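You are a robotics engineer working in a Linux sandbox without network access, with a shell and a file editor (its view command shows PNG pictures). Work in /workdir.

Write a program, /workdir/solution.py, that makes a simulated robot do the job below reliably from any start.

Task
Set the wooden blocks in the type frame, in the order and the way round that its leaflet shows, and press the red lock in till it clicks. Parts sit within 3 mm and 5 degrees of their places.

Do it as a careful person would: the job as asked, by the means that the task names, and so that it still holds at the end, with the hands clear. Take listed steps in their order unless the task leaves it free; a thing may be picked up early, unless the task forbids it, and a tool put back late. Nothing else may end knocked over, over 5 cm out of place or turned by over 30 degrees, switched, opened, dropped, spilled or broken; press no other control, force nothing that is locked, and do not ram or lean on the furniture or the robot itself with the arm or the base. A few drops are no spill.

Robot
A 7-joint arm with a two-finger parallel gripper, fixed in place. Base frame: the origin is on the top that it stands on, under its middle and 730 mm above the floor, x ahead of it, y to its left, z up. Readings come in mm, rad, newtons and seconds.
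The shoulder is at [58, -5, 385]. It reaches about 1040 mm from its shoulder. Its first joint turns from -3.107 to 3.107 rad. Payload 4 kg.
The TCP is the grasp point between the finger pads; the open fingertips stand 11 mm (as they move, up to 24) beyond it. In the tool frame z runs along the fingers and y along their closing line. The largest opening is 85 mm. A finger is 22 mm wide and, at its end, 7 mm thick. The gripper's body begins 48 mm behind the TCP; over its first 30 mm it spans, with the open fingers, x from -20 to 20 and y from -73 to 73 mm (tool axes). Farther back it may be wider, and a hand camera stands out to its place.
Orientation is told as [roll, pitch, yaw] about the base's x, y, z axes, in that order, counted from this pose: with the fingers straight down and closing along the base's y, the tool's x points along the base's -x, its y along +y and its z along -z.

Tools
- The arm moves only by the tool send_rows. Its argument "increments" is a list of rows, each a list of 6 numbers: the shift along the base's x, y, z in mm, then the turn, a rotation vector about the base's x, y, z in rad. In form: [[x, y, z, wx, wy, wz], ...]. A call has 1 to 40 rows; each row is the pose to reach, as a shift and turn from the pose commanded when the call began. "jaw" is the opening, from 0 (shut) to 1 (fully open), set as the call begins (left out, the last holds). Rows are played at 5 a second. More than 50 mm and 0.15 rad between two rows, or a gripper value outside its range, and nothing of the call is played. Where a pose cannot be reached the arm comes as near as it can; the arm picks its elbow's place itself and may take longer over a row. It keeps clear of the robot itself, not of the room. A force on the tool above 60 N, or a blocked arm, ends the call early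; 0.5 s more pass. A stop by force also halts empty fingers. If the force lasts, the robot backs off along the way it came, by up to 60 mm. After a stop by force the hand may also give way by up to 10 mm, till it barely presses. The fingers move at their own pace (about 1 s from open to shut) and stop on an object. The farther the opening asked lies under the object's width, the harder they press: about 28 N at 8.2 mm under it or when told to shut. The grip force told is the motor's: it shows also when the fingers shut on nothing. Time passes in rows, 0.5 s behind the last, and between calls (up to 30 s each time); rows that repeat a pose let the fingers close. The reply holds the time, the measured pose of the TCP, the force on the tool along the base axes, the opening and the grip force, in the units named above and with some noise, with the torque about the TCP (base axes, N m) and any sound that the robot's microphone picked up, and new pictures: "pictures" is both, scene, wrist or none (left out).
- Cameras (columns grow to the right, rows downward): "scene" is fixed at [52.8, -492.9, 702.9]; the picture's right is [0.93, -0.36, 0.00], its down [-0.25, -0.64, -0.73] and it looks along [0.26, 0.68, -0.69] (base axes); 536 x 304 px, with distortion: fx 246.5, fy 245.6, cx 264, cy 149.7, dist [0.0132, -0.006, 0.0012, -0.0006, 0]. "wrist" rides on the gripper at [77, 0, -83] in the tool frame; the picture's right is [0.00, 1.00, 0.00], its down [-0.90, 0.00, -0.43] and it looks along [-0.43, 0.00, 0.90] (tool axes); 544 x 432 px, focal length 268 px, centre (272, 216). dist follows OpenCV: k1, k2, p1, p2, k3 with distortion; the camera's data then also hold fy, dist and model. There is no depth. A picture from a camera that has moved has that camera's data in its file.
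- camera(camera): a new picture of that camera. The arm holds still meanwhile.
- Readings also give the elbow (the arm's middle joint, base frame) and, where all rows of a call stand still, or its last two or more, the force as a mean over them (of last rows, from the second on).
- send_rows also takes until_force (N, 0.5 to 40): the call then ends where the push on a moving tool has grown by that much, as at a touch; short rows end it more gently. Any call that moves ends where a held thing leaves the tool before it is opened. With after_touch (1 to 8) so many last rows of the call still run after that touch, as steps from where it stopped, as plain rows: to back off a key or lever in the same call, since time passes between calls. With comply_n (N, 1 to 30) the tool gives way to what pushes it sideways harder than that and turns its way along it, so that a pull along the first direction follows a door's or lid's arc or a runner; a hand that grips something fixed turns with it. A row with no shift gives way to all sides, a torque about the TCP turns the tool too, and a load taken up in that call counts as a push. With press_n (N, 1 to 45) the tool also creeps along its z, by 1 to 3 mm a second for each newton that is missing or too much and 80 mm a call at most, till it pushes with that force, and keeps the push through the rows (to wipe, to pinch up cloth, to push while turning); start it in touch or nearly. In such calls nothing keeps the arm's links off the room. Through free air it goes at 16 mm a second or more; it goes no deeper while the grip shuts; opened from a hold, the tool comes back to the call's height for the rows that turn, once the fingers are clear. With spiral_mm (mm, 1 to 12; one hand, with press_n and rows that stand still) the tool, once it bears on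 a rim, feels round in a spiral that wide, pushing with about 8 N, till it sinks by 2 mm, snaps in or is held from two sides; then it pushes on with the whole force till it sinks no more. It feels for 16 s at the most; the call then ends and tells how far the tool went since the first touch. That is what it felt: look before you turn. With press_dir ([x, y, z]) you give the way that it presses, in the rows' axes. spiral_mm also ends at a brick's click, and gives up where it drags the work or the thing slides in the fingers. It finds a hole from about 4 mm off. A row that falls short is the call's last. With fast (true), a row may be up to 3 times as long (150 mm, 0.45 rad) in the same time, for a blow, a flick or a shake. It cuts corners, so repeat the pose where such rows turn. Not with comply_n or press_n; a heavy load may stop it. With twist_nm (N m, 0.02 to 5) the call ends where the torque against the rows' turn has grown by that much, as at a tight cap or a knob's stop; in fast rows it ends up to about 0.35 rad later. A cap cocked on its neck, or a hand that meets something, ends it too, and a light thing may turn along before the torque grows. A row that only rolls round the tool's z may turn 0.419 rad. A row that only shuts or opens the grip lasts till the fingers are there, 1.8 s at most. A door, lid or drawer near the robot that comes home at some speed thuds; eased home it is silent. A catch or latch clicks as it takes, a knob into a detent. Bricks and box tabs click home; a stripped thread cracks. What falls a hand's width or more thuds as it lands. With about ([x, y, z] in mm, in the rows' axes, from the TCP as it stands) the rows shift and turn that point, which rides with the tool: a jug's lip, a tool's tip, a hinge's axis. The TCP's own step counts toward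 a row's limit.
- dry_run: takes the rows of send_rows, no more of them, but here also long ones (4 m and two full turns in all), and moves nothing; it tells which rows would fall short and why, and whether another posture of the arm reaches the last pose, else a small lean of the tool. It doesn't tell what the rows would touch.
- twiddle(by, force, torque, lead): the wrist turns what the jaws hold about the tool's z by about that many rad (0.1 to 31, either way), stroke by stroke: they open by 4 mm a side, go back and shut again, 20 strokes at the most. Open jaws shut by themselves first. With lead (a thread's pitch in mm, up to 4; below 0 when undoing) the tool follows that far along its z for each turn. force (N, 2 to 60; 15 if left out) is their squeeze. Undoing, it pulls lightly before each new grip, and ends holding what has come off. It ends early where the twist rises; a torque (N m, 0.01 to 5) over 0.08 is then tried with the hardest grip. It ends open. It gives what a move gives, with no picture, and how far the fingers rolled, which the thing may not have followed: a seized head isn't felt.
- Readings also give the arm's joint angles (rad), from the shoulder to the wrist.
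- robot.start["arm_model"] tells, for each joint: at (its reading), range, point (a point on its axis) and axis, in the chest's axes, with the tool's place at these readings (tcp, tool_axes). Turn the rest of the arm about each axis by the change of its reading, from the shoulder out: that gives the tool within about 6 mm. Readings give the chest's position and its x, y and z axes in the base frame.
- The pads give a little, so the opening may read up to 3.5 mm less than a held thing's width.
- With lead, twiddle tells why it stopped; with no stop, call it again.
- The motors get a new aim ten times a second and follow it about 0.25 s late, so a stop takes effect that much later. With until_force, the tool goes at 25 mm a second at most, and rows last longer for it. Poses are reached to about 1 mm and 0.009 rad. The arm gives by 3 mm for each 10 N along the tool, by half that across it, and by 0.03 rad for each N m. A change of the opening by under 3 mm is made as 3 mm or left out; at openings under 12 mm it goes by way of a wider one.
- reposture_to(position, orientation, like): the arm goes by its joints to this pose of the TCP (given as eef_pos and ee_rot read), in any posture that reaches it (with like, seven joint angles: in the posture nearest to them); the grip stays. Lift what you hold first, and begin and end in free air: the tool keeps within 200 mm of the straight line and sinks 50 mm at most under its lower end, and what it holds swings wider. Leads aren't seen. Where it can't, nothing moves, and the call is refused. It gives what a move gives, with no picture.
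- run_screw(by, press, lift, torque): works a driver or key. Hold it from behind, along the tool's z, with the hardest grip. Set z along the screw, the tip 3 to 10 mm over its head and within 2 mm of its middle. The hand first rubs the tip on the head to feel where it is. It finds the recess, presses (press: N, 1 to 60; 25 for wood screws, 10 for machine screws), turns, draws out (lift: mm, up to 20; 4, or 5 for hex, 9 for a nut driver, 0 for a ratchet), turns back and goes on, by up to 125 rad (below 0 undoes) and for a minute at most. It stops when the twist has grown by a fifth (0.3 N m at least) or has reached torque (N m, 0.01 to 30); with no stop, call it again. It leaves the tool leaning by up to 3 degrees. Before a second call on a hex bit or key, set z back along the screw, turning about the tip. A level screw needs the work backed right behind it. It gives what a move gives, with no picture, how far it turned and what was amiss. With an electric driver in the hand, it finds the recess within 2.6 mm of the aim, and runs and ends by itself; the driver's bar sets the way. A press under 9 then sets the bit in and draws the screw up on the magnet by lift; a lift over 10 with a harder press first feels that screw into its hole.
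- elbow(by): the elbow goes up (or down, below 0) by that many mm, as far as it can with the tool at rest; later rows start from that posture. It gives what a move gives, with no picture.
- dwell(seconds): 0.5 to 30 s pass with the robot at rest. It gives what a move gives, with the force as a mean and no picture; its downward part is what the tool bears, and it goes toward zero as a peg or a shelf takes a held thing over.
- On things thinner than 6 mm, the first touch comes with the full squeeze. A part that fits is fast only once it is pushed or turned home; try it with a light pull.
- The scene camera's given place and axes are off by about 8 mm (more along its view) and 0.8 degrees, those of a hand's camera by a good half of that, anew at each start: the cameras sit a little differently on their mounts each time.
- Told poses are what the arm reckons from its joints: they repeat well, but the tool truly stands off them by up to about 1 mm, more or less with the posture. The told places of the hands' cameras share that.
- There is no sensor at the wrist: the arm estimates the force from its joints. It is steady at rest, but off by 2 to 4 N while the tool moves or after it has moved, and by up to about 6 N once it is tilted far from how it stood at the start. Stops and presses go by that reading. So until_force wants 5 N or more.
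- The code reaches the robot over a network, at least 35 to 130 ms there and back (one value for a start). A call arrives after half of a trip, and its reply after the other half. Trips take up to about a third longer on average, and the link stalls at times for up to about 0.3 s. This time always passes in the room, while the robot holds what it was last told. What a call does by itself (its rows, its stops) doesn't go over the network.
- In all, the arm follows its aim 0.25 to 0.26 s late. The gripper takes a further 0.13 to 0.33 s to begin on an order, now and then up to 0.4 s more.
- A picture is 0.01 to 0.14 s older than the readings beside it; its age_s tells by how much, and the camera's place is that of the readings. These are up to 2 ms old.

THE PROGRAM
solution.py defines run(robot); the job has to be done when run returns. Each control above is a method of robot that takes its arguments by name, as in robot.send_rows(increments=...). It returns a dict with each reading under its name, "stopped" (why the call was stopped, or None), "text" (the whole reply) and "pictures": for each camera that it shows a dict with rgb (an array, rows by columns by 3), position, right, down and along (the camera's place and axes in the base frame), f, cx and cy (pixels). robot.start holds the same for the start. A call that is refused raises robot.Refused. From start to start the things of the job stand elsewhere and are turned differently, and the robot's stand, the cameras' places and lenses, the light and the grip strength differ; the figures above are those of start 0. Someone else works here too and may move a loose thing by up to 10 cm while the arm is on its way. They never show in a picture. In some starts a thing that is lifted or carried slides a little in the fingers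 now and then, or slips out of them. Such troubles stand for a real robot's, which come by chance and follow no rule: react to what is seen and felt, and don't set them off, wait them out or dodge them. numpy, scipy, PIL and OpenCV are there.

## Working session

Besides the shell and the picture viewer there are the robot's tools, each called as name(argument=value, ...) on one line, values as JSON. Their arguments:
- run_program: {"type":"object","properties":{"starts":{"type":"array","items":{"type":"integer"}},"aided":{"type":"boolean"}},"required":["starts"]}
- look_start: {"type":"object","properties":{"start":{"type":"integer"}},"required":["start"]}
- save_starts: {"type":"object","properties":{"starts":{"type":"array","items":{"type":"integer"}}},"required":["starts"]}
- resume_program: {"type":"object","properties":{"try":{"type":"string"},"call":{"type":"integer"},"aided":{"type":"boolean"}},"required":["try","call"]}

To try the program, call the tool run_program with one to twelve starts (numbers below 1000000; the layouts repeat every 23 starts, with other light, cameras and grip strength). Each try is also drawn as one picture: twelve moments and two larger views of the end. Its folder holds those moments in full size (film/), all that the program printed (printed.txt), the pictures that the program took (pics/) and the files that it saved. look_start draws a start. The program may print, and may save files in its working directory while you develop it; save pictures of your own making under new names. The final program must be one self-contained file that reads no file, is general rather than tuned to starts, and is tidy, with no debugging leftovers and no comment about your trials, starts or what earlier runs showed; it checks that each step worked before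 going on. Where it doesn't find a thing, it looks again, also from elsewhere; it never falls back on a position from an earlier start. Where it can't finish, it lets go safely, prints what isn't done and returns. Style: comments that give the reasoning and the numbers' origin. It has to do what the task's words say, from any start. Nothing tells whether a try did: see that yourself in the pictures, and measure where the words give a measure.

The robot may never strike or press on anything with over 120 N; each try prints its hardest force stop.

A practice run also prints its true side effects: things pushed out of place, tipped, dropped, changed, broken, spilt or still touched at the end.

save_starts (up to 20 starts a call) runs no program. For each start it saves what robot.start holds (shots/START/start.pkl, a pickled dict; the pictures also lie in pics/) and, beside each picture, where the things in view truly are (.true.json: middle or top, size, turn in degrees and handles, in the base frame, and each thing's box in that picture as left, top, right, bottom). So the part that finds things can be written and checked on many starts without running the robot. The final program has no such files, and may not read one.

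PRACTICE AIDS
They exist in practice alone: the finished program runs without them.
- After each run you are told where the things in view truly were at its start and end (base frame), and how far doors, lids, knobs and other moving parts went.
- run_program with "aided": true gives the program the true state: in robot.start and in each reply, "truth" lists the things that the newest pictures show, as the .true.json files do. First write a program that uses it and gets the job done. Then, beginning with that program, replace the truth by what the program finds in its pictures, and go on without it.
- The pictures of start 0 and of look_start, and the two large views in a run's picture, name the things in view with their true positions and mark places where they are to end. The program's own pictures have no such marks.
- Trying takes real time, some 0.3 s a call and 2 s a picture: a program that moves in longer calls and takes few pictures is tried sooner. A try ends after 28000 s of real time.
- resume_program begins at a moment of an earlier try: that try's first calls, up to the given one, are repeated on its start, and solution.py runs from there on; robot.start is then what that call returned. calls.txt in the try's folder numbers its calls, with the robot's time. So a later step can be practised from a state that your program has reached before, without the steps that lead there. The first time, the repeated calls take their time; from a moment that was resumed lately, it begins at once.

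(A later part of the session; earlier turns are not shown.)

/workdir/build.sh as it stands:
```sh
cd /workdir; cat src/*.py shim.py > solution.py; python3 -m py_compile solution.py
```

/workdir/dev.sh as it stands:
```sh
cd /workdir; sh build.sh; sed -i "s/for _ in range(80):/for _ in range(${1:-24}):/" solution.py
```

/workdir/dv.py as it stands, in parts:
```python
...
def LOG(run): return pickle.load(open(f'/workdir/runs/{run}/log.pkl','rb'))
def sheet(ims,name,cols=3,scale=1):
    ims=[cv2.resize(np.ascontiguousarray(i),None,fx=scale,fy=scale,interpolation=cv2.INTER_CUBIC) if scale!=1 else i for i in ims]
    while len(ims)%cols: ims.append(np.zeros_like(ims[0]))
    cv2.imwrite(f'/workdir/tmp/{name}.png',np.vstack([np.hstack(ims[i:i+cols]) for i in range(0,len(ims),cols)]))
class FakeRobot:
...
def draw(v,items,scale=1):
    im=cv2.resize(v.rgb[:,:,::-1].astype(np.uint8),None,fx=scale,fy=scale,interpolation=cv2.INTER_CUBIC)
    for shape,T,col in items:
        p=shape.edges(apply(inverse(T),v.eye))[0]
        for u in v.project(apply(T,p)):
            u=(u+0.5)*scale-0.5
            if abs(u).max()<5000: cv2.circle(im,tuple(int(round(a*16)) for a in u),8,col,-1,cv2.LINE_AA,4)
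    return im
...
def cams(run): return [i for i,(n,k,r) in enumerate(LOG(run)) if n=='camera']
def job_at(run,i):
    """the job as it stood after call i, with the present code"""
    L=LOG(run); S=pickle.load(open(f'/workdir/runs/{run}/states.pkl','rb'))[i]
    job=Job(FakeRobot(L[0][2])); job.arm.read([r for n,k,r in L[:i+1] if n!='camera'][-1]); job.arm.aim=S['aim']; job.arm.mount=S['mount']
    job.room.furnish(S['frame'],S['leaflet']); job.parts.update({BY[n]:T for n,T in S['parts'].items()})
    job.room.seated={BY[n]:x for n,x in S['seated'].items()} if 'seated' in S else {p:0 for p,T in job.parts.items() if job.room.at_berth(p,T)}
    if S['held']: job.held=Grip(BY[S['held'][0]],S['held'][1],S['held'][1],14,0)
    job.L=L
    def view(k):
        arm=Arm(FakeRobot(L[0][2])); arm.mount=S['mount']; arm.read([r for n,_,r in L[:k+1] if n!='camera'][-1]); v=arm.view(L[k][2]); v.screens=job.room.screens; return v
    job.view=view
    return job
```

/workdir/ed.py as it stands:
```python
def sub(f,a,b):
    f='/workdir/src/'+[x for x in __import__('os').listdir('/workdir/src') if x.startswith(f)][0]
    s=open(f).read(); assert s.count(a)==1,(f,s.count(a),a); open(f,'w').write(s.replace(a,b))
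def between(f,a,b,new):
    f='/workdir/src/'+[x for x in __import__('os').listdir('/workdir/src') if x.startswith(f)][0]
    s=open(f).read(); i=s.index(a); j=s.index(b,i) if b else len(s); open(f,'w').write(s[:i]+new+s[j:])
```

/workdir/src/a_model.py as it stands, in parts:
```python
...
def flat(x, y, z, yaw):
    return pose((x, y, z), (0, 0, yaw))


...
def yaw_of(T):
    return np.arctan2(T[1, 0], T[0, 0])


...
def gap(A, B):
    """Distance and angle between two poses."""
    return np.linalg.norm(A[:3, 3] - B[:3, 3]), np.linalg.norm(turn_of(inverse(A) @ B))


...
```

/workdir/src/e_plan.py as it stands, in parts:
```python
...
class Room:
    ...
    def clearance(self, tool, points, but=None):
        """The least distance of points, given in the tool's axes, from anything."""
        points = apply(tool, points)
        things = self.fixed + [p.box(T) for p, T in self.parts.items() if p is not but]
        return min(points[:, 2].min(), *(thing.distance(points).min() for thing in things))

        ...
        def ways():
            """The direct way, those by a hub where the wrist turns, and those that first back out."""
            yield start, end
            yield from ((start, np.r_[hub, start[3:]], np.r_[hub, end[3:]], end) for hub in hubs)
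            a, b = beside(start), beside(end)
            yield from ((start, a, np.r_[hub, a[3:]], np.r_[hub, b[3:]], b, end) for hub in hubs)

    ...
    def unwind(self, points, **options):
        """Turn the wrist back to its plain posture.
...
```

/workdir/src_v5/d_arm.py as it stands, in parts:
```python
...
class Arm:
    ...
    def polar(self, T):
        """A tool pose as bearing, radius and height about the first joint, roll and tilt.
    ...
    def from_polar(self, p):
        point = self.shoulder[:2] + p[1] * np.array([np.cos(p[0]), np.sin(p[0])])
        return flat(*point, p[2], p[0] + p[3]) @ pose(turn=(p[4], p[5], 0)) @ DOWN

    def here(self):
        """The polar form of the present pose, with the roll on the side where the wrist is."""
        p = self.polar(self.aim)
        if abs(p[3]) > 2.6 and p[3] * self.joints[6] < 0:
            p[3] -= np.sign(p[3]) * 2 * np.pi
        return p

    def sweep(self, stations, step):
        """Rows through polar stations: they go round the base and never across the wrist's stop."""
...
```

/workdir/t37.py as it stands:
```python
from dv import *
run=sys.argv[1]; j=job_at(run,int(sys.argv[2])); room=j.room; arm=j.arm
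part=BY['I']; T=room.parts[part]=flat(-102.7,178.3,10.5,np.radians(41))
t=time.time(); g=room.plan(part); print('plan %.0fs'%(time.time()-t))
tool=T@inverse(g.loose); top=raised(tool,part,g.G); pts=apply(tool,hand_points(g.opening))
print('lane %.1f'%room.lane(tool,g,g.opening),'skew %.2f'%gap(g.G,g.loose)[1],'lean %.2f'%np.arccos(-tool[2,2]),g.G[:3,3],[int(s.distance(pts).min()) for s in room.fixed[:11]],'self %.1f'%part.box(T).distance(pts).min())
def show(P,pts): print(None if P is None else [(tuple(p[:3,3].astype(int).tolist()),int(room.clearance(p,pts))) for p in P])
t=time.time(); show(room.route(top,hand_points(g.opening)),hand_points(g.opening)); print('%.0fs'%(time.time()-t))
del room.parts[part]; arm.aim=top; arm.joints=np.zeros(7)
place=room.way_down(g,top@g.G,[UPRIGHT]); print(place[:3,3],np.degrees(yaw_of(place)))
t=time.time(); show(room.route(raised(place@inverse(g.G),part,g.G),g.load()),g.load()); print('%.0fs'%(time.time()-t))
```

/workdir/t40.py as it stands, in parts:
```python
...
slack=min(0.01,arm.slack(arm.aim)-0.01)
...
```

```bash
cd /workdir && export OMP_NUM_THREADS=1 && cat >> t40.py <<'EOF'
p=start
near = [p + (along / p[1], out, up, -along / p[1], 0, 0) for along, out, up in itertools.product(range(-60, 61, 20), range(-60, 61, 20), (0, 30))]
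near.sort(key=lambda q: -room.clearance(arm.from_polar(q), points))
for q in near[:25]:
    print(q[:3],round(room.clearance(arm.from_polar(q), points),1),[(round(room.clearance(T,points),1),round(arm.slack(T),2)) for T in arm.sweep([p,q],10)][:4], all(map(ok,arm.sweep([p,q],10))))
print(slack)
EOF
timeout 500 python3 t40.py 032_start19 90 | tail -27
```

```text
[-90.04 345.83   0.  ] 51.70236017405177
[  2.55 281.64 109.97] 25.8 [(np.float64(-0.8), np.float64(0.31)), (np.float64(-4.5), np.float64(0.3)), (np.float64(0.2), np.float64(0.3)), (np.float64(2.0), np.float64(0.29))] False
[  2.55 301.64 109.97] 19.5 [(np.float64(-0.3), np.float64(0.32)), (np.float64(-3.7), np.float64(0.31)), (np.float64(2.7), np.float64(0.3)), (np.float64(3.7), np.float64(0.3))] False
[  2.55 281.64  79.97] 19.4 [(np.float64(3.0), np.float64(0.32)), (np.float64(3.0), np.float64(0.33)), (np.float64(4.4), np.float64(0.33)), (np.float64(8.5), np.float64(0.33))] True
[  2.55 261.64  79.97] 17.0 [(np.float64(3.0), np.float64(0.32)), (np.float64(3.0), np.float64(0.32)), (np.float64(3.0), np.float64(0.32)), (np.float64(6.7), np.float64(0.32))] True
[  2.09 301.64 109.97] 16.2 [(np.float64(-0.3), np.float64(0.31)), (np.float64(-3.7), np.float64(0.31)), (np.float64(-7.0), np.float64(0.3)), (np.float64(-10.3), np.float64(0.29))] False
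[  2.55 261.64 109.97] 13.5 [(np.float64(-1.3), np.float64(0.31)), (np.float64(-5.6), np.float64(0.3)), (np.float64(-3.2), np.float64(0.29)), (np.float64(-0.1), np.float64(0.28))] False
[  2.47 281.64 109.97] 11.7 [(np.float64(-2.0), np.float64(0.31)), (np.float64(-6.9), np.float64(0.3)), (np.float64(0.3), np.float64(0.29)), (np.float64(-1.6), np.float64(0.28))] False
[  2.16 301.64 109.97] 9.2 [(np.float64(-1.3), np.float64(0.31)), (np.float64(-5.6), np.float64(0.3)), (np.float64(-9.9), np.float64(0.29)), (np.float64(-13.8), np.float64(0.29))] False
[  2.47 261.64  79.97] 6.7 [(np.float64(3.0), np.float64(0.32)), (np.float64(3.0), np.float64(0.32)), (np.float64(3.0), np.float64(0.32)), (np.float64(3.1), np.float64(0.32))] True
[  2.55 301.64  79.97] 5.9 [(np.float64(3.0), np.float64(0.33)), (np.float64(3.0), np.float64(0.33)), (np.float64(5.8), np.float64(0.33)), (np.float64(1.0), np.float64(0.34))] False
[  2.47 281.64  79.97] 3.8 [(np.float64(3.0), np.float64(0.33)), (np.float64(3.0), np.float64(0.33)), (np.float64(5.5), np.float64(0.33)), (np.float64(4.5), np.float64(0.33))] True
[  2.55 241.64  79.97] 3.2 [(np.float64(3.0), np.float64(0.31)), (np.float64(3.0), np.float64(0.31)), (np.float64(3.0), np.float64(0.3)), (np.float64(3.0), np.float64(0.29))] True
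[  2.24 281.64  79.97] 3.0 [(np.float64(3.0), np.float64(0.33)), (np.float64(3.0), np.float64(0.33)), (np.float64(3.0), np.float64(0.33))] True
[  2.32 281.64  79.97] 3.0 [(np.float64(3.0), np.float64(0.33)), (np.float64(3.0), np.float64(0.33)), (np.float64(3.0), np.float64(0.33))] True
[  2.39 261.64  79.97] 3.0 [(np.float64(3.0), np.float64(0.32)), (np.float64(3.0), np.float64(0.32)), (np.float64(3.0), np.float64(0.32))] True
[  2.47 241.64  79.97] 3.0 [(np.float64(2.2), np.float64(0.31)), (np.float64(3.0), np.float64(0.3)), (np.float64(2.6), np.float64(0.29)), (np.float64(3.0), np.float64(0.28))] True
[  2.09 301.64  79.97] 2.6 [(np.float64(2.0), np.float64(0.32)), (np.float64(1.0), np.float64(0.33)), (np.float64(1.9), np.float64(0.33)), (np.float64(1.8), np.float64(0.33))] False
[  2.55 321.64 109.97] 1.7 [(np.float64(-0.0), np.float64(0.32)), (np.float64(-3.0), np.float64(0.31)), (np.float64(4.7), np.float64(0.31)), (np.float64(3.2), np.float64(0.3))] False
[  2.32 261.64  79.97] 1.7 [(np.float64(1.7), np.float64(0.32))] True
[  2.39 281.64  79.97] 1.5 [(np.float64(3.0), np.float64(0.33)), (np.float64(3.0), np.float64(0.33)), (np.float64(1.5), np.float64(0.33))] False
[  2.55 241.64 109.97] 1.2 [(np.float64(-1.3), np.float64(0.31)), (np.float64(-5.6), np.float64(0.3)), (np.float64(-9.6), np.float64(0.28)), (np.float64(-6.4), np.float64(0.27))] False
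[  2.39 281.64 109.97] 1.1 [(np.float64(-3.0), np.float64(0.31)), (np.float64(-9.0), np.float64(0.29)), (np.float64(-4.0), np.float64(0.28)), (np.float64(-4.5), np.float64(0.27))] False
[  2.55 221.64  79.97] 0.9 [(np.float64(1.1), np.float64(0.3)), (np.float64(1.5), np.float64(0.29)), (np.float64(-0.7), np.float64(0.28)), (np.float64(-1.3), np.float64(0.27))] False
[  2.09 281.64 109.97] 0.3 [(np.float64(-0.8), np.float64(0.31)), (np.float64(-4.5), np.float64(0.3)), (np.float64(-8.3), np.float64(0.29)), (np.float64(-12.0), np.float64(0.28))] False
[  2.47 301.64 109.97] 0.1 [(np.float64(-1.3), np.float64(0.31)), (np.float64(-4.8), np.float64(0.3)), (np.float64(3.4), np.float64(0.3)), (np.float64(5.1), np.float64(0.29))] False
0.01
```

```bash
cd /workdir && export OMP_NUM_THREADS=1 && cat > /tmp/e1.py <<'EOF'
import sys; sys.path.insert(0,'/workdir')
from ed import *
between('e','    def route(','    def unwind(','''    def ways(self, start, end):
        """Lists of polar stations: the direct way, then ways by a hub where the wrist turns."""
        yield [start, end]
        low, high = sorted((start[0], end[0]))
        top = max(start[2], end[2])
        hubs = itertools.product(np.linspace(low - 0.4, high + 0.4, int((high - low) / 0.2) + 5),
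                                 range(250, 651, 80), {top, top + 50, max(top, 310)})

        def length(hub):
            at = [self.arm.from_polar([*p[:3], 0, 0, 0])[:3, 3] for p in (start, hub, end)]
            return np.linalg.norm(np.diff(at, axis=0), axis=1).sum() + 2 * hub[2]

        for hub in sorted(hubs, key=length):
            yield [start, np.r_[hub, start[3:]], np.r_[hub, end[3:]], end]

    def route(self, goal, points):
        """Rows to the goal that keep these points of the hand clear of things, or None."""
        arm = self.arm
        start, end = arm.here(), arm.polar(goal)
        ends = [(T, self.clearance(T, points) - 1) for T in (arm.aim, goal)]
        slack = min(0.01, arm.slack(arm.aim) - 0.01)

        def free(T):
            """8 mm of room is asked, but less near an end of the way that lies in a tight spot."""
            room = min(8.0, *(there + gap(T, end)[0] / 25 for end, there in ends))
            return arm.slack(T) > slack and self.clearance(T, points) > room

        def first_free(ways):
            swept = (arm.sweep(way, 30) for way in ways)
            return next((poses for poses in swept if all(map(free, poses))), None)

        def beside(p):
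            """The roomiest station that a short, free shift leads to from this one."""
            steps = itertools.product(range(-60, 61, 20), range(-60, 61, 20), (0, 30))
            near = [p + (along / p[1], out, up, -along / p[1], 0, 0) for along, out, up in steps]
            near.sort(key=lambda q: -self.clearance(arm.from_polar(q), points))
            return next((q for q in near if all(map(free, arm.sweep([p, q], 10)))), p)

        # From a tight spot the hand may first have to back out, and so too edge into one.
        return first_free(self.ways(start, end)) or first_free(
            [start, *way, end] for way in self.ways(beside(start), beside(end)))

''')
EOF
python3 /tmp/e1.py; timeout 500 python3 t37.py 032_start19 90
```

```text
plan 6s
lane 1.7 skew 0.60 lean 0.30 [-12.16  -0.    32.51] [8, 61, 165, 1, 10, 100, 153, 312, 100, 85, 2] self 2.8
[((-261, 190, 163), 17), ((-249, 192, 157), 6), ((-238, 194, 150), 6), ((-226, 196, 144), 11), ((-215, 197, 137), 15), ((-203, 198, 131), 17), ((-192, 199, 124), 20), ((-181, 199, 118), 24), ((-170, 199, 112), 29), ((-159, 198, 105), 29), ((-149, 197, 99), 21), ((-138, 196, 92), 14), ((-128, 194, 86), 9), ((-117, 192, 79), 1)]
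0s
[-60.84 257.93  10.5 ] -44.95716492190979
[((-136, 182, 79), 2), ((-155, 171, 79), 7), ((-173, 157, 79), 19), ((-191, 152, 99), 25), ((-209, 145, 119), 40), ((-227, 137, 139), 27), ((-244, 127, 159), 9), ((-244, 127, 159), 17), ((-244, 127, 159), 26), ((-244, 127, 159), 34), ((-244, 127, 159), 37), ((-244, 127, 159), 37), ((-244, 127, 159), 21), ((-244, 127, 159), 10), ((-244, 127, 159), 10), ((-244, 127, 159), 10), ((-244, 127, 159), 17), ((-235, 151, 156), 13), ((-224, 174, 152), 12), ((-211, 197, 148), 13), ((-196, 219, 144), 11), ((-179, 239, 140), 9), ((-161, 258, 136), 10), ((-141, 276, 133), 12), ((-120, 292, 129), 17), ((-98, 307, 125), 24), ((-74, 320, 121), 34), ((-49, 331, 117), 45), ((-24, 340, 113), 58), ((2, 347, 109), 71), ((-12, 329, 102), 64), ((-25, 311, 94), 53), ((-36, 292, 87), 34), ((-45, 272, 79), 15)]
1s
```

```bash
cd /workdir && sh dev.sh 30
```

```text
(no output)
```

run_program(starts=[19,42,65])

```text
start 19: the program ran to its end; ended at 442 s after 223 calls; force stops 0; side effects: none; picture: runs/033_start19/film.png
truly, at the start (base frame, mm): drop block middle [366.0, 445.0, 12.0], turned -26.0 degrees; letter t block middle [41.0, 343.0, 12.0], turned 22.0 degrees; letter n block middle [276.0, 130.0, 12.0], turned 140.0 degrees; letter i block middle [-103.0, 178.0, 12.0], turned 41.0 degrees; letter r block middle [222.0, 468.0, 12.0], turned -150.0 degrees; letter p block middle [146.0, 156.0, 12.0], turned 55.0 degrees; leaf block middle [335.0, 258.0, 12.0], turned 154.0 degrees; red lock middle [395.0, 371.0, 10.0], turned -165.0 degrees; type leaflet middle [-162.0, 401.0, 133.0], turned 52.0 degrees
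truly, at the end (base frame, mm): drop block middle [42.0, 162.0, 20.0], turned 45.0 degrees; letter t block middle [63.0, 183.0, 20.0], turned 45.0 degrees; letter n block middle [88.0, 208.0, 20.0], turned -135.0 degrees; letter i block middle [108.0, 229.0, 20.0], turned -135.0 degrees; letter r block middle [128.0, 248.0, 20.0], turned 45.0 degrees; letter p block middle [153.0, 274.0, 20.0], turned 45.0 degrees; leaf block middle [181.0, 302.0, 20.0], turned 45.0 degrees; red lock middle [206.0, 327.0, 18.0], turned -135.0 degrees; scrap tray middle [438.0, 559.0, 13.0], turned 45.0 degrees; type leaflet middle [-162.0, 401.0, 133.0], turned 52.0 degrees
truly, parts that move: kit box right front ear turns from 90 (shut) to 0 (open) degrees: -0 at the start, -0 to -0 on the way, -0 at the end; kit box inner wall turns from 90 (shut) to 0 (open) degrees: 0 at the start, 0 to 0 on the way, 0 at the end; kit box front wall turns from 90 (shut) to 0 (open) degrees: -0 at the start, -0 to -0 on the way, -0 at the end

start 42: the program ran to its end; ended at 415 s after 232 calls; force stops 0; side effects: none; picture: runs/033_start42/film.png
truly, at the start (base frame, mm): drop block middle [366.0, 445.0, 12.0], turned -26.0 degrees; letter t block middle [41.0, 343.0, 12.0], turned 22.0 degrees; letter n block middle [276.0, 130.0, 12.0], turned 140.0 degrees; letter i block middle [-103.0, 178.0, 12.0], turned 41.0 degrees; letter r block middle [222.0, 468.0, 12.0], turned -150.0 degrees; letter p block middle [146.0, 156.0, 12.0], turned 55.0 degrees; leaf block middle [335.0, 258.0, 12.0], turned 154.0 degrees; red lock middle [395.0, 371.0, 10.0], turned -165.0 degrees
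truly, at the end (base frame, mm): drop block middle [43.0, 163.0, 20.0], turned 45.0 degrees; letter t block middle [63.0, 183.0, 20.0], turned 45.0 degrees; letter n block middle [88.0, 208.0, 20.0], turned -135.0 degrees; letter i block middle [109.0, 229.0, 20.0], turned 45.0 degrees; letter r block middle [129.0, 249.0, 20.0], turned 45.0 degrees; letter p block middle [154.0, 274.0, 20.0], turned 45.0 degrees; leaf block middle [182.0, 302.0, 20.0], turned 45.0 degrees; red lock middle [206.0, 327.0, 18.0], turned -135.0 degrees; scrap tray middle [438.0, 559.0, 13.0], turned 45.0 degrees; type leaflet middle [-162.0, 401.0, 133.0], turned 52.0 degrees
truly, parts that move: kit box inner wall turns from 90 (shut) to 0 (open) degrees: 0 at the start, 0 to 0 on the way, 0 at the end

start 65: the program ran to its end; ended at 467 s after 103 calls; force stops 0; side effects: none; picture: runs/033_start65/film.png
truly, at the start (base frame, mm): drop block middle [366.0, 445.0, 12.0], turned -26.0 degrees; letter t block middle [41.0, 343.0, 12.0], turned 22.0 degrees; letter n block middle [276.0, 130.0, 12.0], turned 140.0 degrees; letter i block middle [-103.0, 178.0, 12.0], turned 41.0 degrees; letter r block middle [222.0, 468.0, 12.0], turned -150.0 degrees; letter p block middle [146.0, 156.0, 12.0], turned 55.0 degrees; leaf block middle [335.0, 258.0, 12.0], turned 154.0 degrees; red lock middle [395.0, 371.0, 10.0], turned -165.0 degrees; scrap tray middle [438.0, 559.0, 13.0], turned 45.0 degrees; long clamp bar middle [668.0, 591.0, 5.0], turned 47.0 degrees
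truly, at the end (base frame, mm): drop block middle [135.0, 255.0, 20.0], turned 45.0 degrees; letter t block middle [41.0, 343.0, 12.0], turned 22.0 degrees; letter n block middle [276.0, 130.0, 12.0], turned 140.0 degrees; letter i block middle [-103.0, 178.0, 12.0], turned 41.0 degrees; letter r block middle [222.0, 468.0, 12.0], turned -150.0 degrees; letter p block middle [146.0, 156.0, 12.0], turned 55.0 degrees; leaf block middle [335.0, 258.0, 12.0], turned 154.0 degrees; red lock middle [395.0, 371.0, 10.0], turned -165.0 degrees; scrap tray middle [438.0, 559.0, 13.0], turned 45.0 degrees
Not done: the T was not found.  The lock is not pressed in; blocks not set: T, N, I, R, P, leaf.
```

View /workdir/runs/033_start19/film.png

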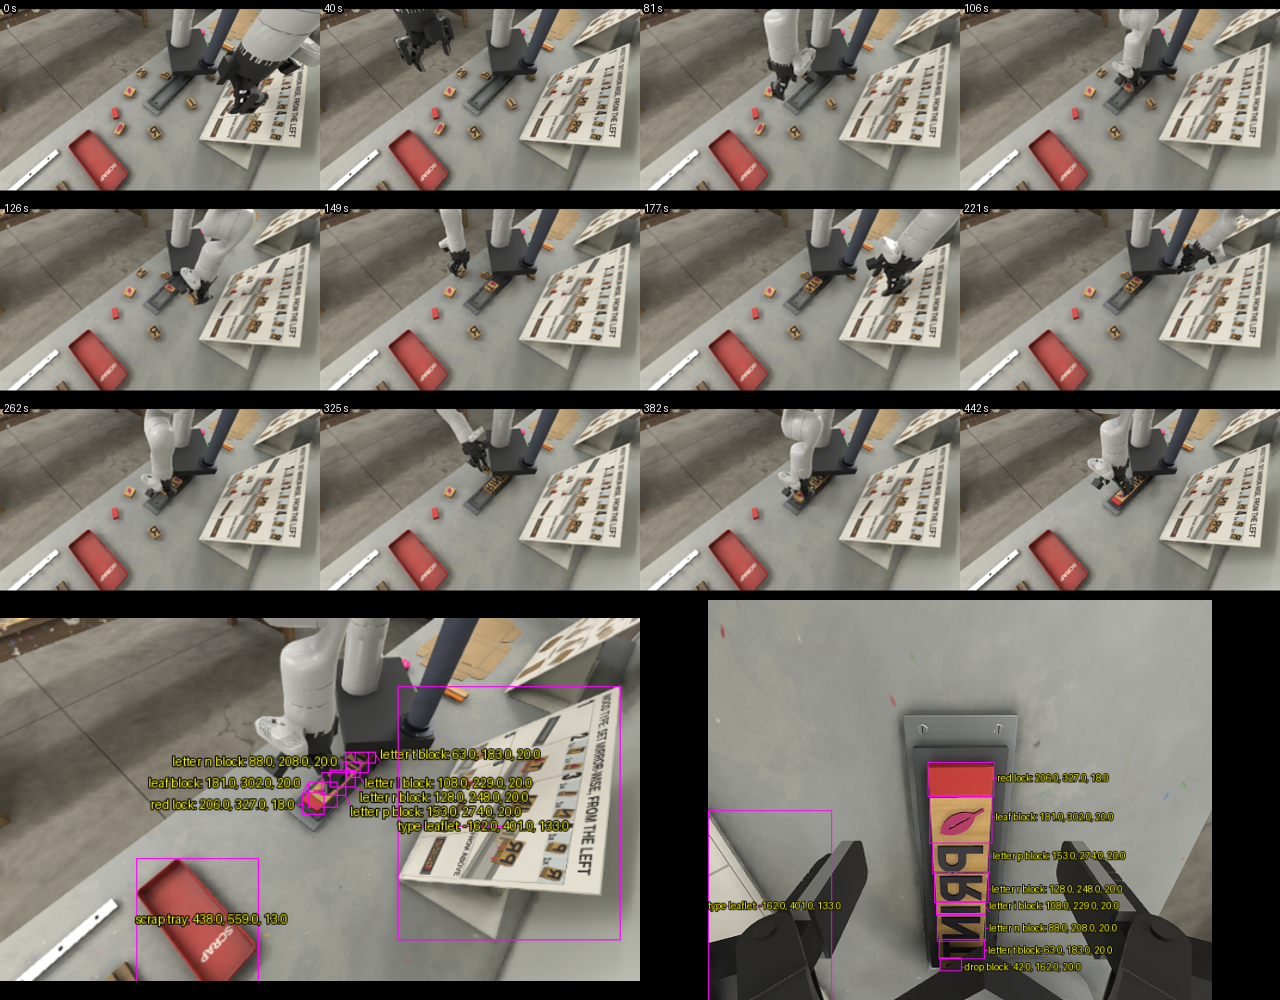

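```bash
cd /workdir && grep -v '^   #' runs/033_start65/notes.txt | cut -c1-220 | head -120
```

```text
calibrate 7 0.97 [-2.18  3.84 -3.92] [-0.05 -6.67 -1.1 ]
stock 3 0.35 0.15 0.0
calibrate 18 0.98 [-2.03  3.28 -3.54] [-0.53 -6.73  1.47]
stock 7 0.82 1.0 0.0
calibrate 19 0.97 [-1.71  3.08 -3.5 ] [-0.79 -7.34  1.28]
fit_all [122.72 243.37] 44.95 ['T', 'I']
calibrate 37 0.95 [-1.82  3.4  -2.64] [-0.29 -7.3   2.03]
fit_all [122.64 243.41] 44.92 ['T', 'I']
TAKE drop axis 1 cost 0.3 64 [ 0.    0.   22.37]
fit lock ['1.00', '0.60', '0.00', '0.60'] [394.88 369.37  10.5 ] 14.74 0.0 
fit drop ['1.00'] [366.06 444.5   10.5 ] -25.74 0.0 
recognise [('drop', 0.87), ('drop', 0.61)]
LOST drop
fit leaf ['1.00'] [334.88 257.02  10.5 ] 153.41 0.0 
fit N ['0.99'] [275.74 128.81  10.5 ] 139.47 0.0 
fit P ['0.97'] [144.99 154.9   10.5 ] 55.07 0.0 
fit drop ['0.50'] [187.11 318.08  10.5 ] 3.68 0.0 
fit drop ['0.72'] [192.4  309.78  10.5 ] 4.17 0.0 
fit leaf ['1.00'] [335.18 257.44  10.5 ] 153.65 0.0 
fit N ['0.97'] [275.93 129.2   10.5 ] 139.39 0.0 
fit drop ['0.53'] [184.98 314.85  10.5 ] -2.08 0.0 
EXAMINE [186.98 321.46  10.5 ] 3 drop 0.86 [188.88 310.79  24.24] [-0.37  0.06  0.93] 8.05
EXAMINE [186.98 321.46  10.5 ] 3 I 0.09 [208.46 326.54  25.15] [ 0.01  0.99 -0.12] -0.95
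TAKE drop axis 1 cost 21.2 64 [-3.64  0.   27.95]
fit P ['0.91'] [144.71 154.45  10.5 ] 55.31 0.0 
fit drop ['0.97'] [188.75 311.12  24.1 ] 4.75 22.67 
in hand 0.95 [-1.01 -0.26  0.  ] [-0.02 -0.05 -0.07]
frame 0.81 [ 0.61 -0.14  0.  ] [ 0.   -0.    1.98]
down 0 [ 5.65 -0.01  0.18]
slid [ 0.49 -0.08  1.18]
frame 0.64 [ 0.17 -0.22  0.  ] [ 0.   -0.    3.04]
fit drop ['1.00'] [134.79 255.25  18.5 ] 45.23 0.0 [ 1.96 -0.2  -0.  ]
frame 0.85 [ 0.14  0.04 -0.  ] [-0.    0.   -0.58]
fit leaf ['1.00'] [334.88 257.25  10.5 ] 153.51 0.0 
fit N ['1.00'] [275.8  129.13  10.5 ] 139.5 0.0 
fit P ['0.95'] [145.13 155.24  10.5 ] 55.43 0.0 
frame 0.71 [ 0.13  0.34 -0.  ] [-0.    0.   -0.91]
frame 0.75 [-0.17 -0.73  0.  ] [ 0.   -0.    2.75]
frame 0.84 [-0.09  0.18 -0.  ] [-0.    0.    0.24]
fit leaf ['0.95'] [335.07 257.76  10.5 ] 153.6 0.0 
fit N ['1.00'] [275.74 129.49  10.5 ] 139.42 0.0 
frame 0.70 [ 0.43 -0.67  0.  ] [ 0.   -0.    0.13]
fit drop ['1.00'] [135.2  254.56  18.5 ] 45.41 0.0 [ 1.77 -0.98 -0.  ]
frame 0.73 [ 0.02 -0.42 -0.  ] [0.   0.   0.39]
fit drop ['0.98'] [134.96 255.13  18.5 ] 45.16 0.0 [ 1.99 -0.4  -0.  ]
frame 0.90 [ 0.08 -0.33 -0.  ] [0.   0.   1.31]
fit drop ['1.00'] [134.66 255.11  18.5 ] 45.46 0.0 [ 1.77 -0.21 -0.  ]
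EXAMINE [133.26 254.01  18.5 ] 3 T 0.0 [133.8  253.05  18.34] [0.02 0.01 1.  ] 7.35
frame 0.86 [-0.08  0.18 -0.  ] [-0.   0.   0.7]
fit leaf ['0.94'] [335.07 257.93  10.5 ] 153.7 0.0 
fit N ['1.00'] [275.8  129.71  10.5 ] 139.55 0.0 
frame 0.86 [-0.09  0.35 -0.  ] [-0.    0.    0.37]
fit leaf ['0.99'] [334.97 257.87  10.5 ] 153.68 0.0 
fit N ['1.00'] [275.64 129.59  10.5 ] 139.55 0.0 
frame 0.86 [-0.09  0.33 -0.  ] [-0.    0.    0.32]
fit leaf ['0.98'] [334.99 257.86  10.5 ] 153.68 0.0 
fit N ['1.00'] [275.65 129.56  10.5 ] 139.44 0.0 
frame 0.82 [-0.02  0.35 -0.  ] [-0.    0.    0.45]
fit leaf ['0.98'] [334.98 257.87  10.5 ] 153.65 0.0 
fit N ['1.00'] [275.65 129.59  10.5 ] 139.51 0.0 
frame 0.86 [-0.09  0.34 -0.  ] [-0.    0.    0.44]
fit leaf ['0.99'] [334.97 257.86  10.5 ] 153.69 0.0 
fit N ['1.00'] [275.66 129.57  10.5 ] 139.46 0.0 
frame 0.84 [-0.03  0.73 -0.  ] [-0.    0.   -4.25]
fit leaf ['0.95'] [334.94 257.66  10.5 ] 153.73 0.0 
fit N ['1.00'] [275.59 129.45  10.5 ] 139.56 0.0 
```

```bash
cd /workdir && export OMP_NUM_THREADS=1 && cat > t41.py <<'EOF'
from dv import *
run='033_start65'; L=LOG(run); j=job_at(run,len(L)-1); print(j.room.leaflet[:3,3],np.degrees(yaw_of(j.room.leaflet)))
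cs=cams(run); print(cs); ims=[]
c=np.radians(52); true=flat(-162+67*np.sin(c),401-67*np.cos(c),0,c); print(true[:3,3])
for k in cs[:9]:
    if 'wrist' not in L[k][2]['pictures']: continue
    v=j.view(k); ims.append(draw(v,[(Leaflet,j.room.leaflet,(0,0,255)),(Leaflet,true,(0,200,0))]))
sheet(ims,'a',3,0.75)
EOF
timeout 300 python3 t41.py; sed -n '/^def find_leaflet/,/^def [a-z]/p' src/*.py
```

```text
[ 87.9  275.13   0.  ] 47.11767423444637
[4, 7, 10, 11, 14, 17, 20, 23, 25, 28, 31, 33, 43, 45, 48, 51, 56, 62, 69, 73, 76, 78, 81, 83, 86, 89, 93, 95, 97, 99, 101, 103]
[-109.2   359.75    0.  ]
def find_leaflet(views, frame):
    """The middle of the leaflet's foot (x along it, y toward the wall).

    It is a straight step from the grey bench up to white paper, 420 long, behind the frame.
    """
    pitch = 2.0
    xs, ys = np.arange(-500, 501, pitch), np.arange(44, 341, pitch)
    best = (-np.inf, None)
    for yaw in np.radians(np.arange(-24, 25, 1.5)):
        T = frame @ pose(turn=yaw * Z)
        total, count = 0, 0
        for view in views:
            grey, visible = view.from_above(T, xs, ys)
            seen = visible[4:] & visible[:-4]
            total = total + np.clip((grey[4:] - grey[:-4]) / 0.25, -1, 1) * seen
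            count = count + seen
        score = cv2.blur((total / np.maximum(count, 1)).astype(np.float32), (int(420 / pitch), 1),
                         borderType=cv2.BORDER_CONSTANT)
        row, column = np.unravel_index(score.argmax(), score.shape)
        if score[row, column] > best[0]:
            best = (score[row, column], T @ pose((xs[column], ys[row + 2], 0)))
    return snap(views, Leaflet, best[1], 50, 4)


# ---------------------------------------------------------------- finding the parts

def correlate(window, template):
```

View /workdir/tmp/a.png

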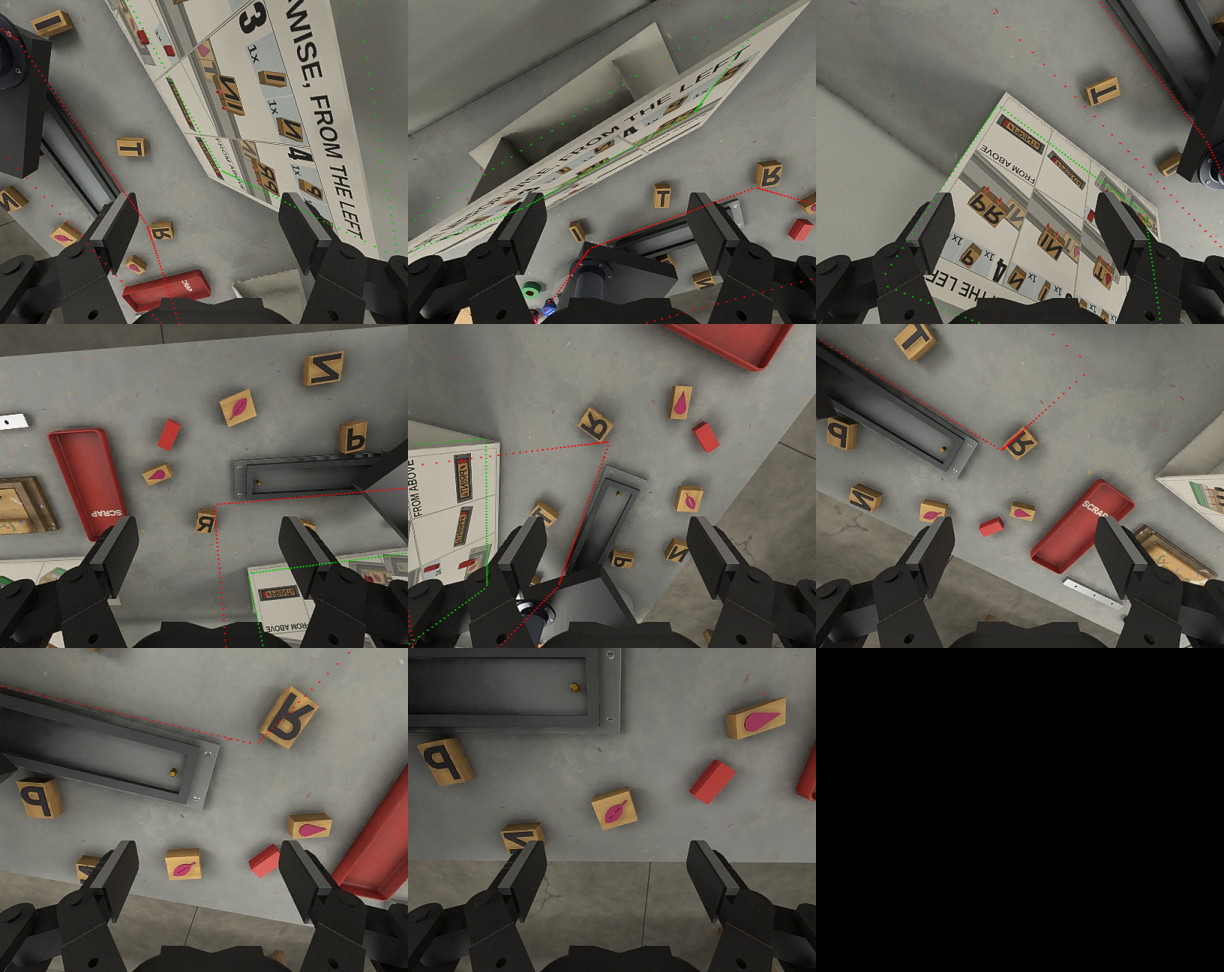

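```bash
cd /workdir && cat src/b_vision.py; sed -n '1,/finding the parts/p' src/c_parts.py
```

```text
# ---------------------------------------------------------------- pictures

def sample(image, uv, how=cv2.INTER_LINEAR):
    """The image at a list or a grid of pixel positions."""
    values = cv2.remap(image, np.array(uv, np.float32, ndmin=3), None, how)
    return values if uv.ndim == 3 else values[0]


def fill(image, polygons, value):
    cv2.fillPoly(image, [np.round(p * 16).astype(np.int32) for p in polygons], value, shift=4)


def hull(uv):
    return cv2.convexHull(uv.astype(np.float32))[:, 0]


def colour_classes(rgb):
    """Sort pixels into neutral, wood and ruddy by their ratios of red to green and to blue."""
    log = np.log(cv2.GaussianBlur(rgb, (0, 0), 0.6) + 12)
    rb, rg = log[..., 0] - log[..., 2], log[..., 0] - log[..., 1]
    # The bench is grey, so the pale pixels tell this camera's colour cast.
    pale = (np.abs(rb) < 0.35) & (np.abs(rg) < 0.2) & (log[..., 1] >= np.median(log[..., 1]))
    if pale.any():
        rb, rg = rb - np.median(rb[pale]), rg - np.median(rg[pale])
    # Log ratios (rb, rg) are about: wood (0.75, 0.22), pink (0.5, 1.0), red (1.2, 1.1).
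    # The limits lie near half way from grey, where a blurred edge has its middle.
    classes = np.full(rb.shape, NEUTRAL, np.uint8)
    classes[rb > 0.33] = WOOD
    classes[(rg > 0.25) & (rg > 0.2 + 0.4 * rb)] = RUDDY
    return classes


class View:
    """A picture and where it was taken from."""

    def __init__(self, picture, mount=np.eye(4), tool=None, opening=None):
        axes = np.array([picture[k] for k in ("right", "down", "along")], float).T
        self.told = pose(picture["position"], Rotation.from_matrix(axes).as_rotvec())
        self.pose = self.told @ mount
        self.focal = np.array([picture["f"], picture.get("fy", picture["f"])])
        self.centre = np.array([picture["cx"], picture["cy"]]) - 0.5    # to pixel middles
        self.k1 = picture["dist"][0] if "dist" in picture else 0.0      # the other terms are tiny
        self.rgb = np.asarray(picture["rgb"], np.float32)
        self.grey = np.log(self.rgb.mean(axis=2) + 12)
        self.open = np.zeros(self.grey.shape, np.uint8)                 # 1 where the room shows
        self.open[3:-3, 3:-3] = 1
        if tool is not None:
            for piece in finger_pieces(opening):
                fill(self.open, [hull(self.project(apply(tool, piece)))], 0)
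            self.open = cv2.erode(self.open, np.ones((5, 5), np.uint8))
        self.screens = [OVERHANG]                                       # boxes that block the sight
        self.classes = np.where(self.open, colour_classes(self.rgb), UNKNOWN).astype(np.uint8)

    @property
    def eye(self):
        return self.pose[:3, 3]

    def project(self, points, camera=None):
        """Pixels of points; those behind the camera fall far outside the picture."""
        camera = self.pose if camera is None else camera
        p = (points - camera[:3, 3]) @ camera[:3, :3]
        xy = p[..., :2] / np.maximum(p[..., 2:], np.abs(p[..., :2]).max(-1, keepdims=True) / 4 + 1e-9)
        if self.k1:
            xy = xy * (1 + self.k1 * np.sum(xy ** 2, axis=-1, keepdims=True))
        return xy * self.focal + self.centre

    def on_level(self, uv, z):
        """Where a pixel's ray meets the level z (hand camera, which has no distortion)."""
        ray = self.pose[:3, :3] @ np.append((uv - self.centre) / self.focal, 1)
        return self.eye + ray * (z - self.eye[2]) / min(ray[2], -1e-3)

    def shows(self, points, blockers=()):
        seen = sample(self.open, self.project(points), cv2.INTER_NEAREST) > 0
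        for box in (*self.screens, *blockers):
            seen &= ~box.hides(self.eye, points)
        return seen

    def share(self, point, colour):
        """How much of a level 4 mm patch round a point has this colour."""
        patch = point + np.array([(x, y, 0) for x in (-2, 0, 2) for y in (-2, 0, 2)])
        return np.mean(sample(self.classes, self.project(patch), cv2.INTER_NEAREST) == colour)

    def from_above(self, T, xs, ys):
        """Log brightness and visibility on a grid in the plane z = 0 of a pose."""
        grid = apply(T, np.stack(np.broadcast_arrays(xs[None, :], ys[:, None], 0.0), axis=-1))
        return sample(self.grey, self.project(grid)), self.shows(grid)


# ---------------------------------------------------------------- fitting a shape to its edges

def find_edges(view, shape, T, reach, blockers=()):
    """Seek a shape's edges within reach pixels of where the pose T puts them.

    Gives the points found (in the shape's axes), their pixels, the edges' normals in the
    picture, and how many points should have been visible.
    """
    points, ways, brighter = shape.edges(apply(inverse(T), view.eye))
    world = apply(T, points)
    seen = view.shows(world, blockers)
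    if not seen.any():
        return np.zeros((0, 3)), np.zeros((0, 2)), np.zeros((0, 2)), 0
    points = points[seen]
    uv = view.project(world[seen])
    way = unit(view.project(apply(T, points + ways[seen])) - uv)
    normal = way[:, ::-1] * (-1, 1)
    steps = np.arange(-reach - 1, reach + 1.01, 0.5)
    line = uv[:, None] + steps[None, :, None] * normal[:, None]
    profile = sum(sample(view.rgb, line + side * way[:, None], cv2.INTER_CUBIC)
                  for side in (-1.2, 0, 1.2)) / 3
    slope = profile[:, 2:] - profile[:, :-2]
    toward = view.project(apply(T, points + brighter[seen])) - uv
    signed = slope.sum(axis=2) * np.sign(np.sum(toward * normal, axis=1))[:, None] / np.sqrt(3)
    slope = np.where(brighter[seen].any(axis=1)[:, None], signed, np.linalg.norm(slope, axis=2))
    before, here, after, steps = slope[:, :-2], slope[:, 1:-1], slope[:, 2:], steps[2:-2]
    # Peaks of 6 grey levels a pixel stand out from the grain; of those, near ones are preferred.
    merit = np.where((here >= before) & (here >= after) & (here > 6),
                     here * np.exp(-(steps / reach) ** 2), 0)
    at = np.arange(len(uv)), merit.argmax(axis=1)
    offset = steps[at[1]] + 0.25 * (before[at] - after[at]) / np.minimum(
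        before[at] - 2 * here[at] + after[at], -1e-6)
    found = merit[at] > 0
    return points[found], (uv + offset[:, None] * normal)[found], normal[found], len(uv)


def solve(misfit, x, spread, scale):
    """One robust Gauss-Newton round for the pixel misfits; x is expected within +-spread of 0."""
    r = misfit(x)
    J = np.array([(misfit(x + 1e-5 * e) - r) / 1e-5 for e in np.eye(len(x))]).T
    prior, step = np.diag(1 / np.square(spread)), np.zeros(len(x))
    weight = np.ones(len(r))
    for _ in range(8):
        step = -np.linalg.solve(J.T @ (J * weight[:, None]) + prior, J.T @ (weight * r) + prior @ x)
        weight = 1 / (1 + ((r + J @ step) / scale) ** 2)
    return x + step, r + J @ step


def fit_pose(views, shape, T, spread, blockers=(), reaches=(4, 3, 2, 1.5), axes=np.eye(4)):
    """Fit a pose to edges.  spread: how far it may shift along and turn about those axes.

    Gives the pose and the share of the visible edge points that lie within a pixel of it.
    """
    def moved(x):
        return shifted(turned(T, axes[:3, :3] @ x[3:]), axes[:3, :3] @ x[:3])

    def misfit(x):
        return np.concatenate([np.sum((v.project(apply(moved(x), p)) - uv) * n, axis=1)
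                               for v, (p, uv, n, _) in zip(views, found)])

    x = np.zeros(6)
    for reach in reaches:
        found = [find_edges(v, shape, moved(x), reach, blockers) for v in views]
        if sum(len(f[0]) for f in found) < 15:
            return T, 0.0
        x, rest = solve(misfit, x, spread, reach / 4)
    return moved(x), np.sum(np.abs(rest) < 1) / sum(f[3] for f in found)


# Shares of edge points that fit.  A true pose has some 0.9; chance edges bear out a false one
# by up to a half.  It takes more to believe in a new pose than to keep an old one.
KEEP, BELIEVE = 0.55, 0.75


def on_bench(shift, turn):
    """The spread of a thing that lies level at a known height."""
    return np.array([shift, shift, 0.01, 1e-4, 1e-4, turn])


# ---------------------------------------------------------------- finding the frame

def spot_frame(view):
    """The likeliest place of the frame in one picture, and a score up to 1.

    Seen from above, the rim is a closed dark line with brighter ground on both sides.
    """
    pitch = 2.5
    axis = np.arange(-800, 801, pitch)
    grey, visible = view.from_above(pose((0, 0, RIM)), axis, axis)
    grey = np.where(visible, cv2.GaussianBlur(grey, (0, 0), 0.7), np.nan).astype(np.float32)
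    # The frame has to lie where the arm can work in it.
    radius = np.hypot(axis[None, :], axis[:, None])
    long, short = (int(round((i + o) / 2 / pitch)) for i, o in zip(INNER, OUTER))
    middle = (len(axis) - 1) / 2
    best = (-1.0, None)
    for degrees in np.arange(0, 180, 2.5):
        spin = cv2.getRotationMatrix2D((middle, middle), degrees, 1)
        image = cv2.warpAffine(grey, spin, grey.shape, borderValue=np.nan)
        sides = []
        for across, apart, size in ((0, short, (2 * long, 1)), (1, long, (1, 2 * short))):
            flank = np.minimum(np.roll(image, 6, across), np.roll(image, -6, across))
            # Capped, so that a long faint line counts for more than a short black one.
            line = cv2.blur(np.nan_to_num(np.clip((flank - image) / 0.2, -1, 1)), size)
            sides.append([np.roll(line, s * apart, across) for s in (-1, 1)])
        score = 0.7 * np.minimum(*sides[0]) + 0.15 * (sides[1][0] + sides[1][1])
        score[(radius < 200) | (radius > 650)] = -1
        row, column = np.unravel_index(score.argmax(), score.shape)
        if score[row, column] > best[0]:
            T = pose(turn=np.radians(degrees) * Z) @ pose((axis[column], axis[row], 0))
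            best = (score[row, column], T)
    return best


def snap(views, shape, T, along, across):
    """Slide a shape over calibrated views, by up to so many mm, to where its edges agree best."""
    for dx, dy, step, turn in ((along, across, 2.0, 0.015), (3, 3, 1.0, 0.004)):
        shifts = np.array([(x, y, 0) for x in np.arange(-dx, dx + 0.1, step)
                           for y in np.arange(-dy, dy + 0.1, step)])
        yaws = turn * np.arange(-4, 5)
        score = np.zeros((len(yaws), len(shifts)))
        for view in views:
            points, _, brighter = shape.edges(apply(inverse(T), view.eye))
            seen = view.shows(apply(T, points))
            if not seen.any():
                continue
            points, brighter = points[seen], brighter[seen]
            up = unit(view.project(apply(T, points + brighter)) - view.project(apply(T, points)))
            grey = cv2.GaussianBlur(view.grey, (0, 0), 0.8)
            for row, yaw in zip(score, yaws):
                uv = view.project(apply(T, apply(pose(turn=yaw * Z), points) + shifts[:, None]))
                row += np.clip(sample(grey, uv + up) - sample(grey, uv - up), -0.2, 0.2).sum(1)
        i, j = np.unravel_index(score.argmax(), score.shape)
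        T = T @ pose(shifts[j], yaws[i] * Z)
    return T


def brass_at(views, point):
    """How yellow a point is, as the mean over the views that show it."""
    return np.mean([v.share(point, WOOD) for v in views if v.shows(point + 2 * CUBE).all()] or [0])


def find_leaflet(views, frame):
    """The middle of the leaflet's foot (x along it, y toward the wall).

    It is a straight step from the grey bench up to white paper, 420 long, behind the frame.
    """
    pitch = 2.0
    xs, ys = np.arange(-500, 501, pitch), np.arange(44, 341, pitch)
    best = (-np.inf, None)
    for yaw in np.radians(np.arange(-24, 25, 1.5)):
        T = frame @ pose(turn=yaw * Z)
        total, count = 0, 0
        for view in views:
            grey, visible = view.from_above(T, xs, ys)
            seen = visible[4:] & visible[:-4]
            total = total + np.clip((grey[4:] - grey[:-4]) / 0.25, -1, 1) * seen
            count = count + seen
        score = cv2.blur((total / np.maximum(count, 1)).astype(np.float32), (int(420 / pitch), 1),
                         borderType=cv2.BORDER_CONSTANT)
        row, column = np.unravel_index(score.argmax(), score.shape)
        if score[row, column] > best[0]:
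            best = (score[row, column], T @ pose((xs[column], ys[row + 2], 0)))
    return snap(views, Leaflet, best[1], 50, 4)


# ---------------------------------------------------------------- finding the parts
```

```bash
cd /workdir && cat t29.py; ls runs | wc -l; ls runs/*/states.pkl | tr '\n' ' ' | sed 's#runs/##g; s#/states.pkl##g'
```

```text
from dv import *
import os
quiet=note
# offline replay of the survey's vision with the present code
for run in sorted(os.listdir('runs')):
    if not any(run.startswith(a) for a in sys.argv[1:]) or not os.path.exists(f'runs/{run}/log.pkl'): continue
    L=LOG(run); cs=[c for c in cams(run) if 'wrist' in L[c][2]['pictures']]
    job=Job(FakeRobot(L[0][2])); vs=views_of(L); t=time.time()
    for v in vs: v.screens=job.room.screens
    guess=max(map(spot_frame,[View(L[0][2]['pictures']['scene']),job.scout.first_view]),key=lambda s:s[0])[1]
    print(run,'guess',guess[:2,3],np.degrees(yaw_of(guess)).round())
    if job.scout.take_stock(vs[:3],guess):
        for v in vs[3:7]: v.pose=v.told@job.arm.mount; v.screens=job.room.screens
        print('  ->',job.scout.fit_all(vs[:7]),'%.0fs'%(time.time()-t))
101
016_start26 016_start28 016_start30 016_start32 017_start28 017_start30 017_start32 018_start23 018_start24 018_start25 019_start46 019_start47 019_start48 019_start49 019_start50 019_start51 019_start52 019_start53 019_start54 019_start55 019_start56 019_start57 020_start25 020_start72 020_start76 021_start69 021_start74 024_start12 024_start19 026_start12 027_start12 027_start35 027_start46 027_start48 027_start51 027_start52 027_start54 027_start58 030_start19 031_start19 032_start19 033_start19 033_start42 033_start65 
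```

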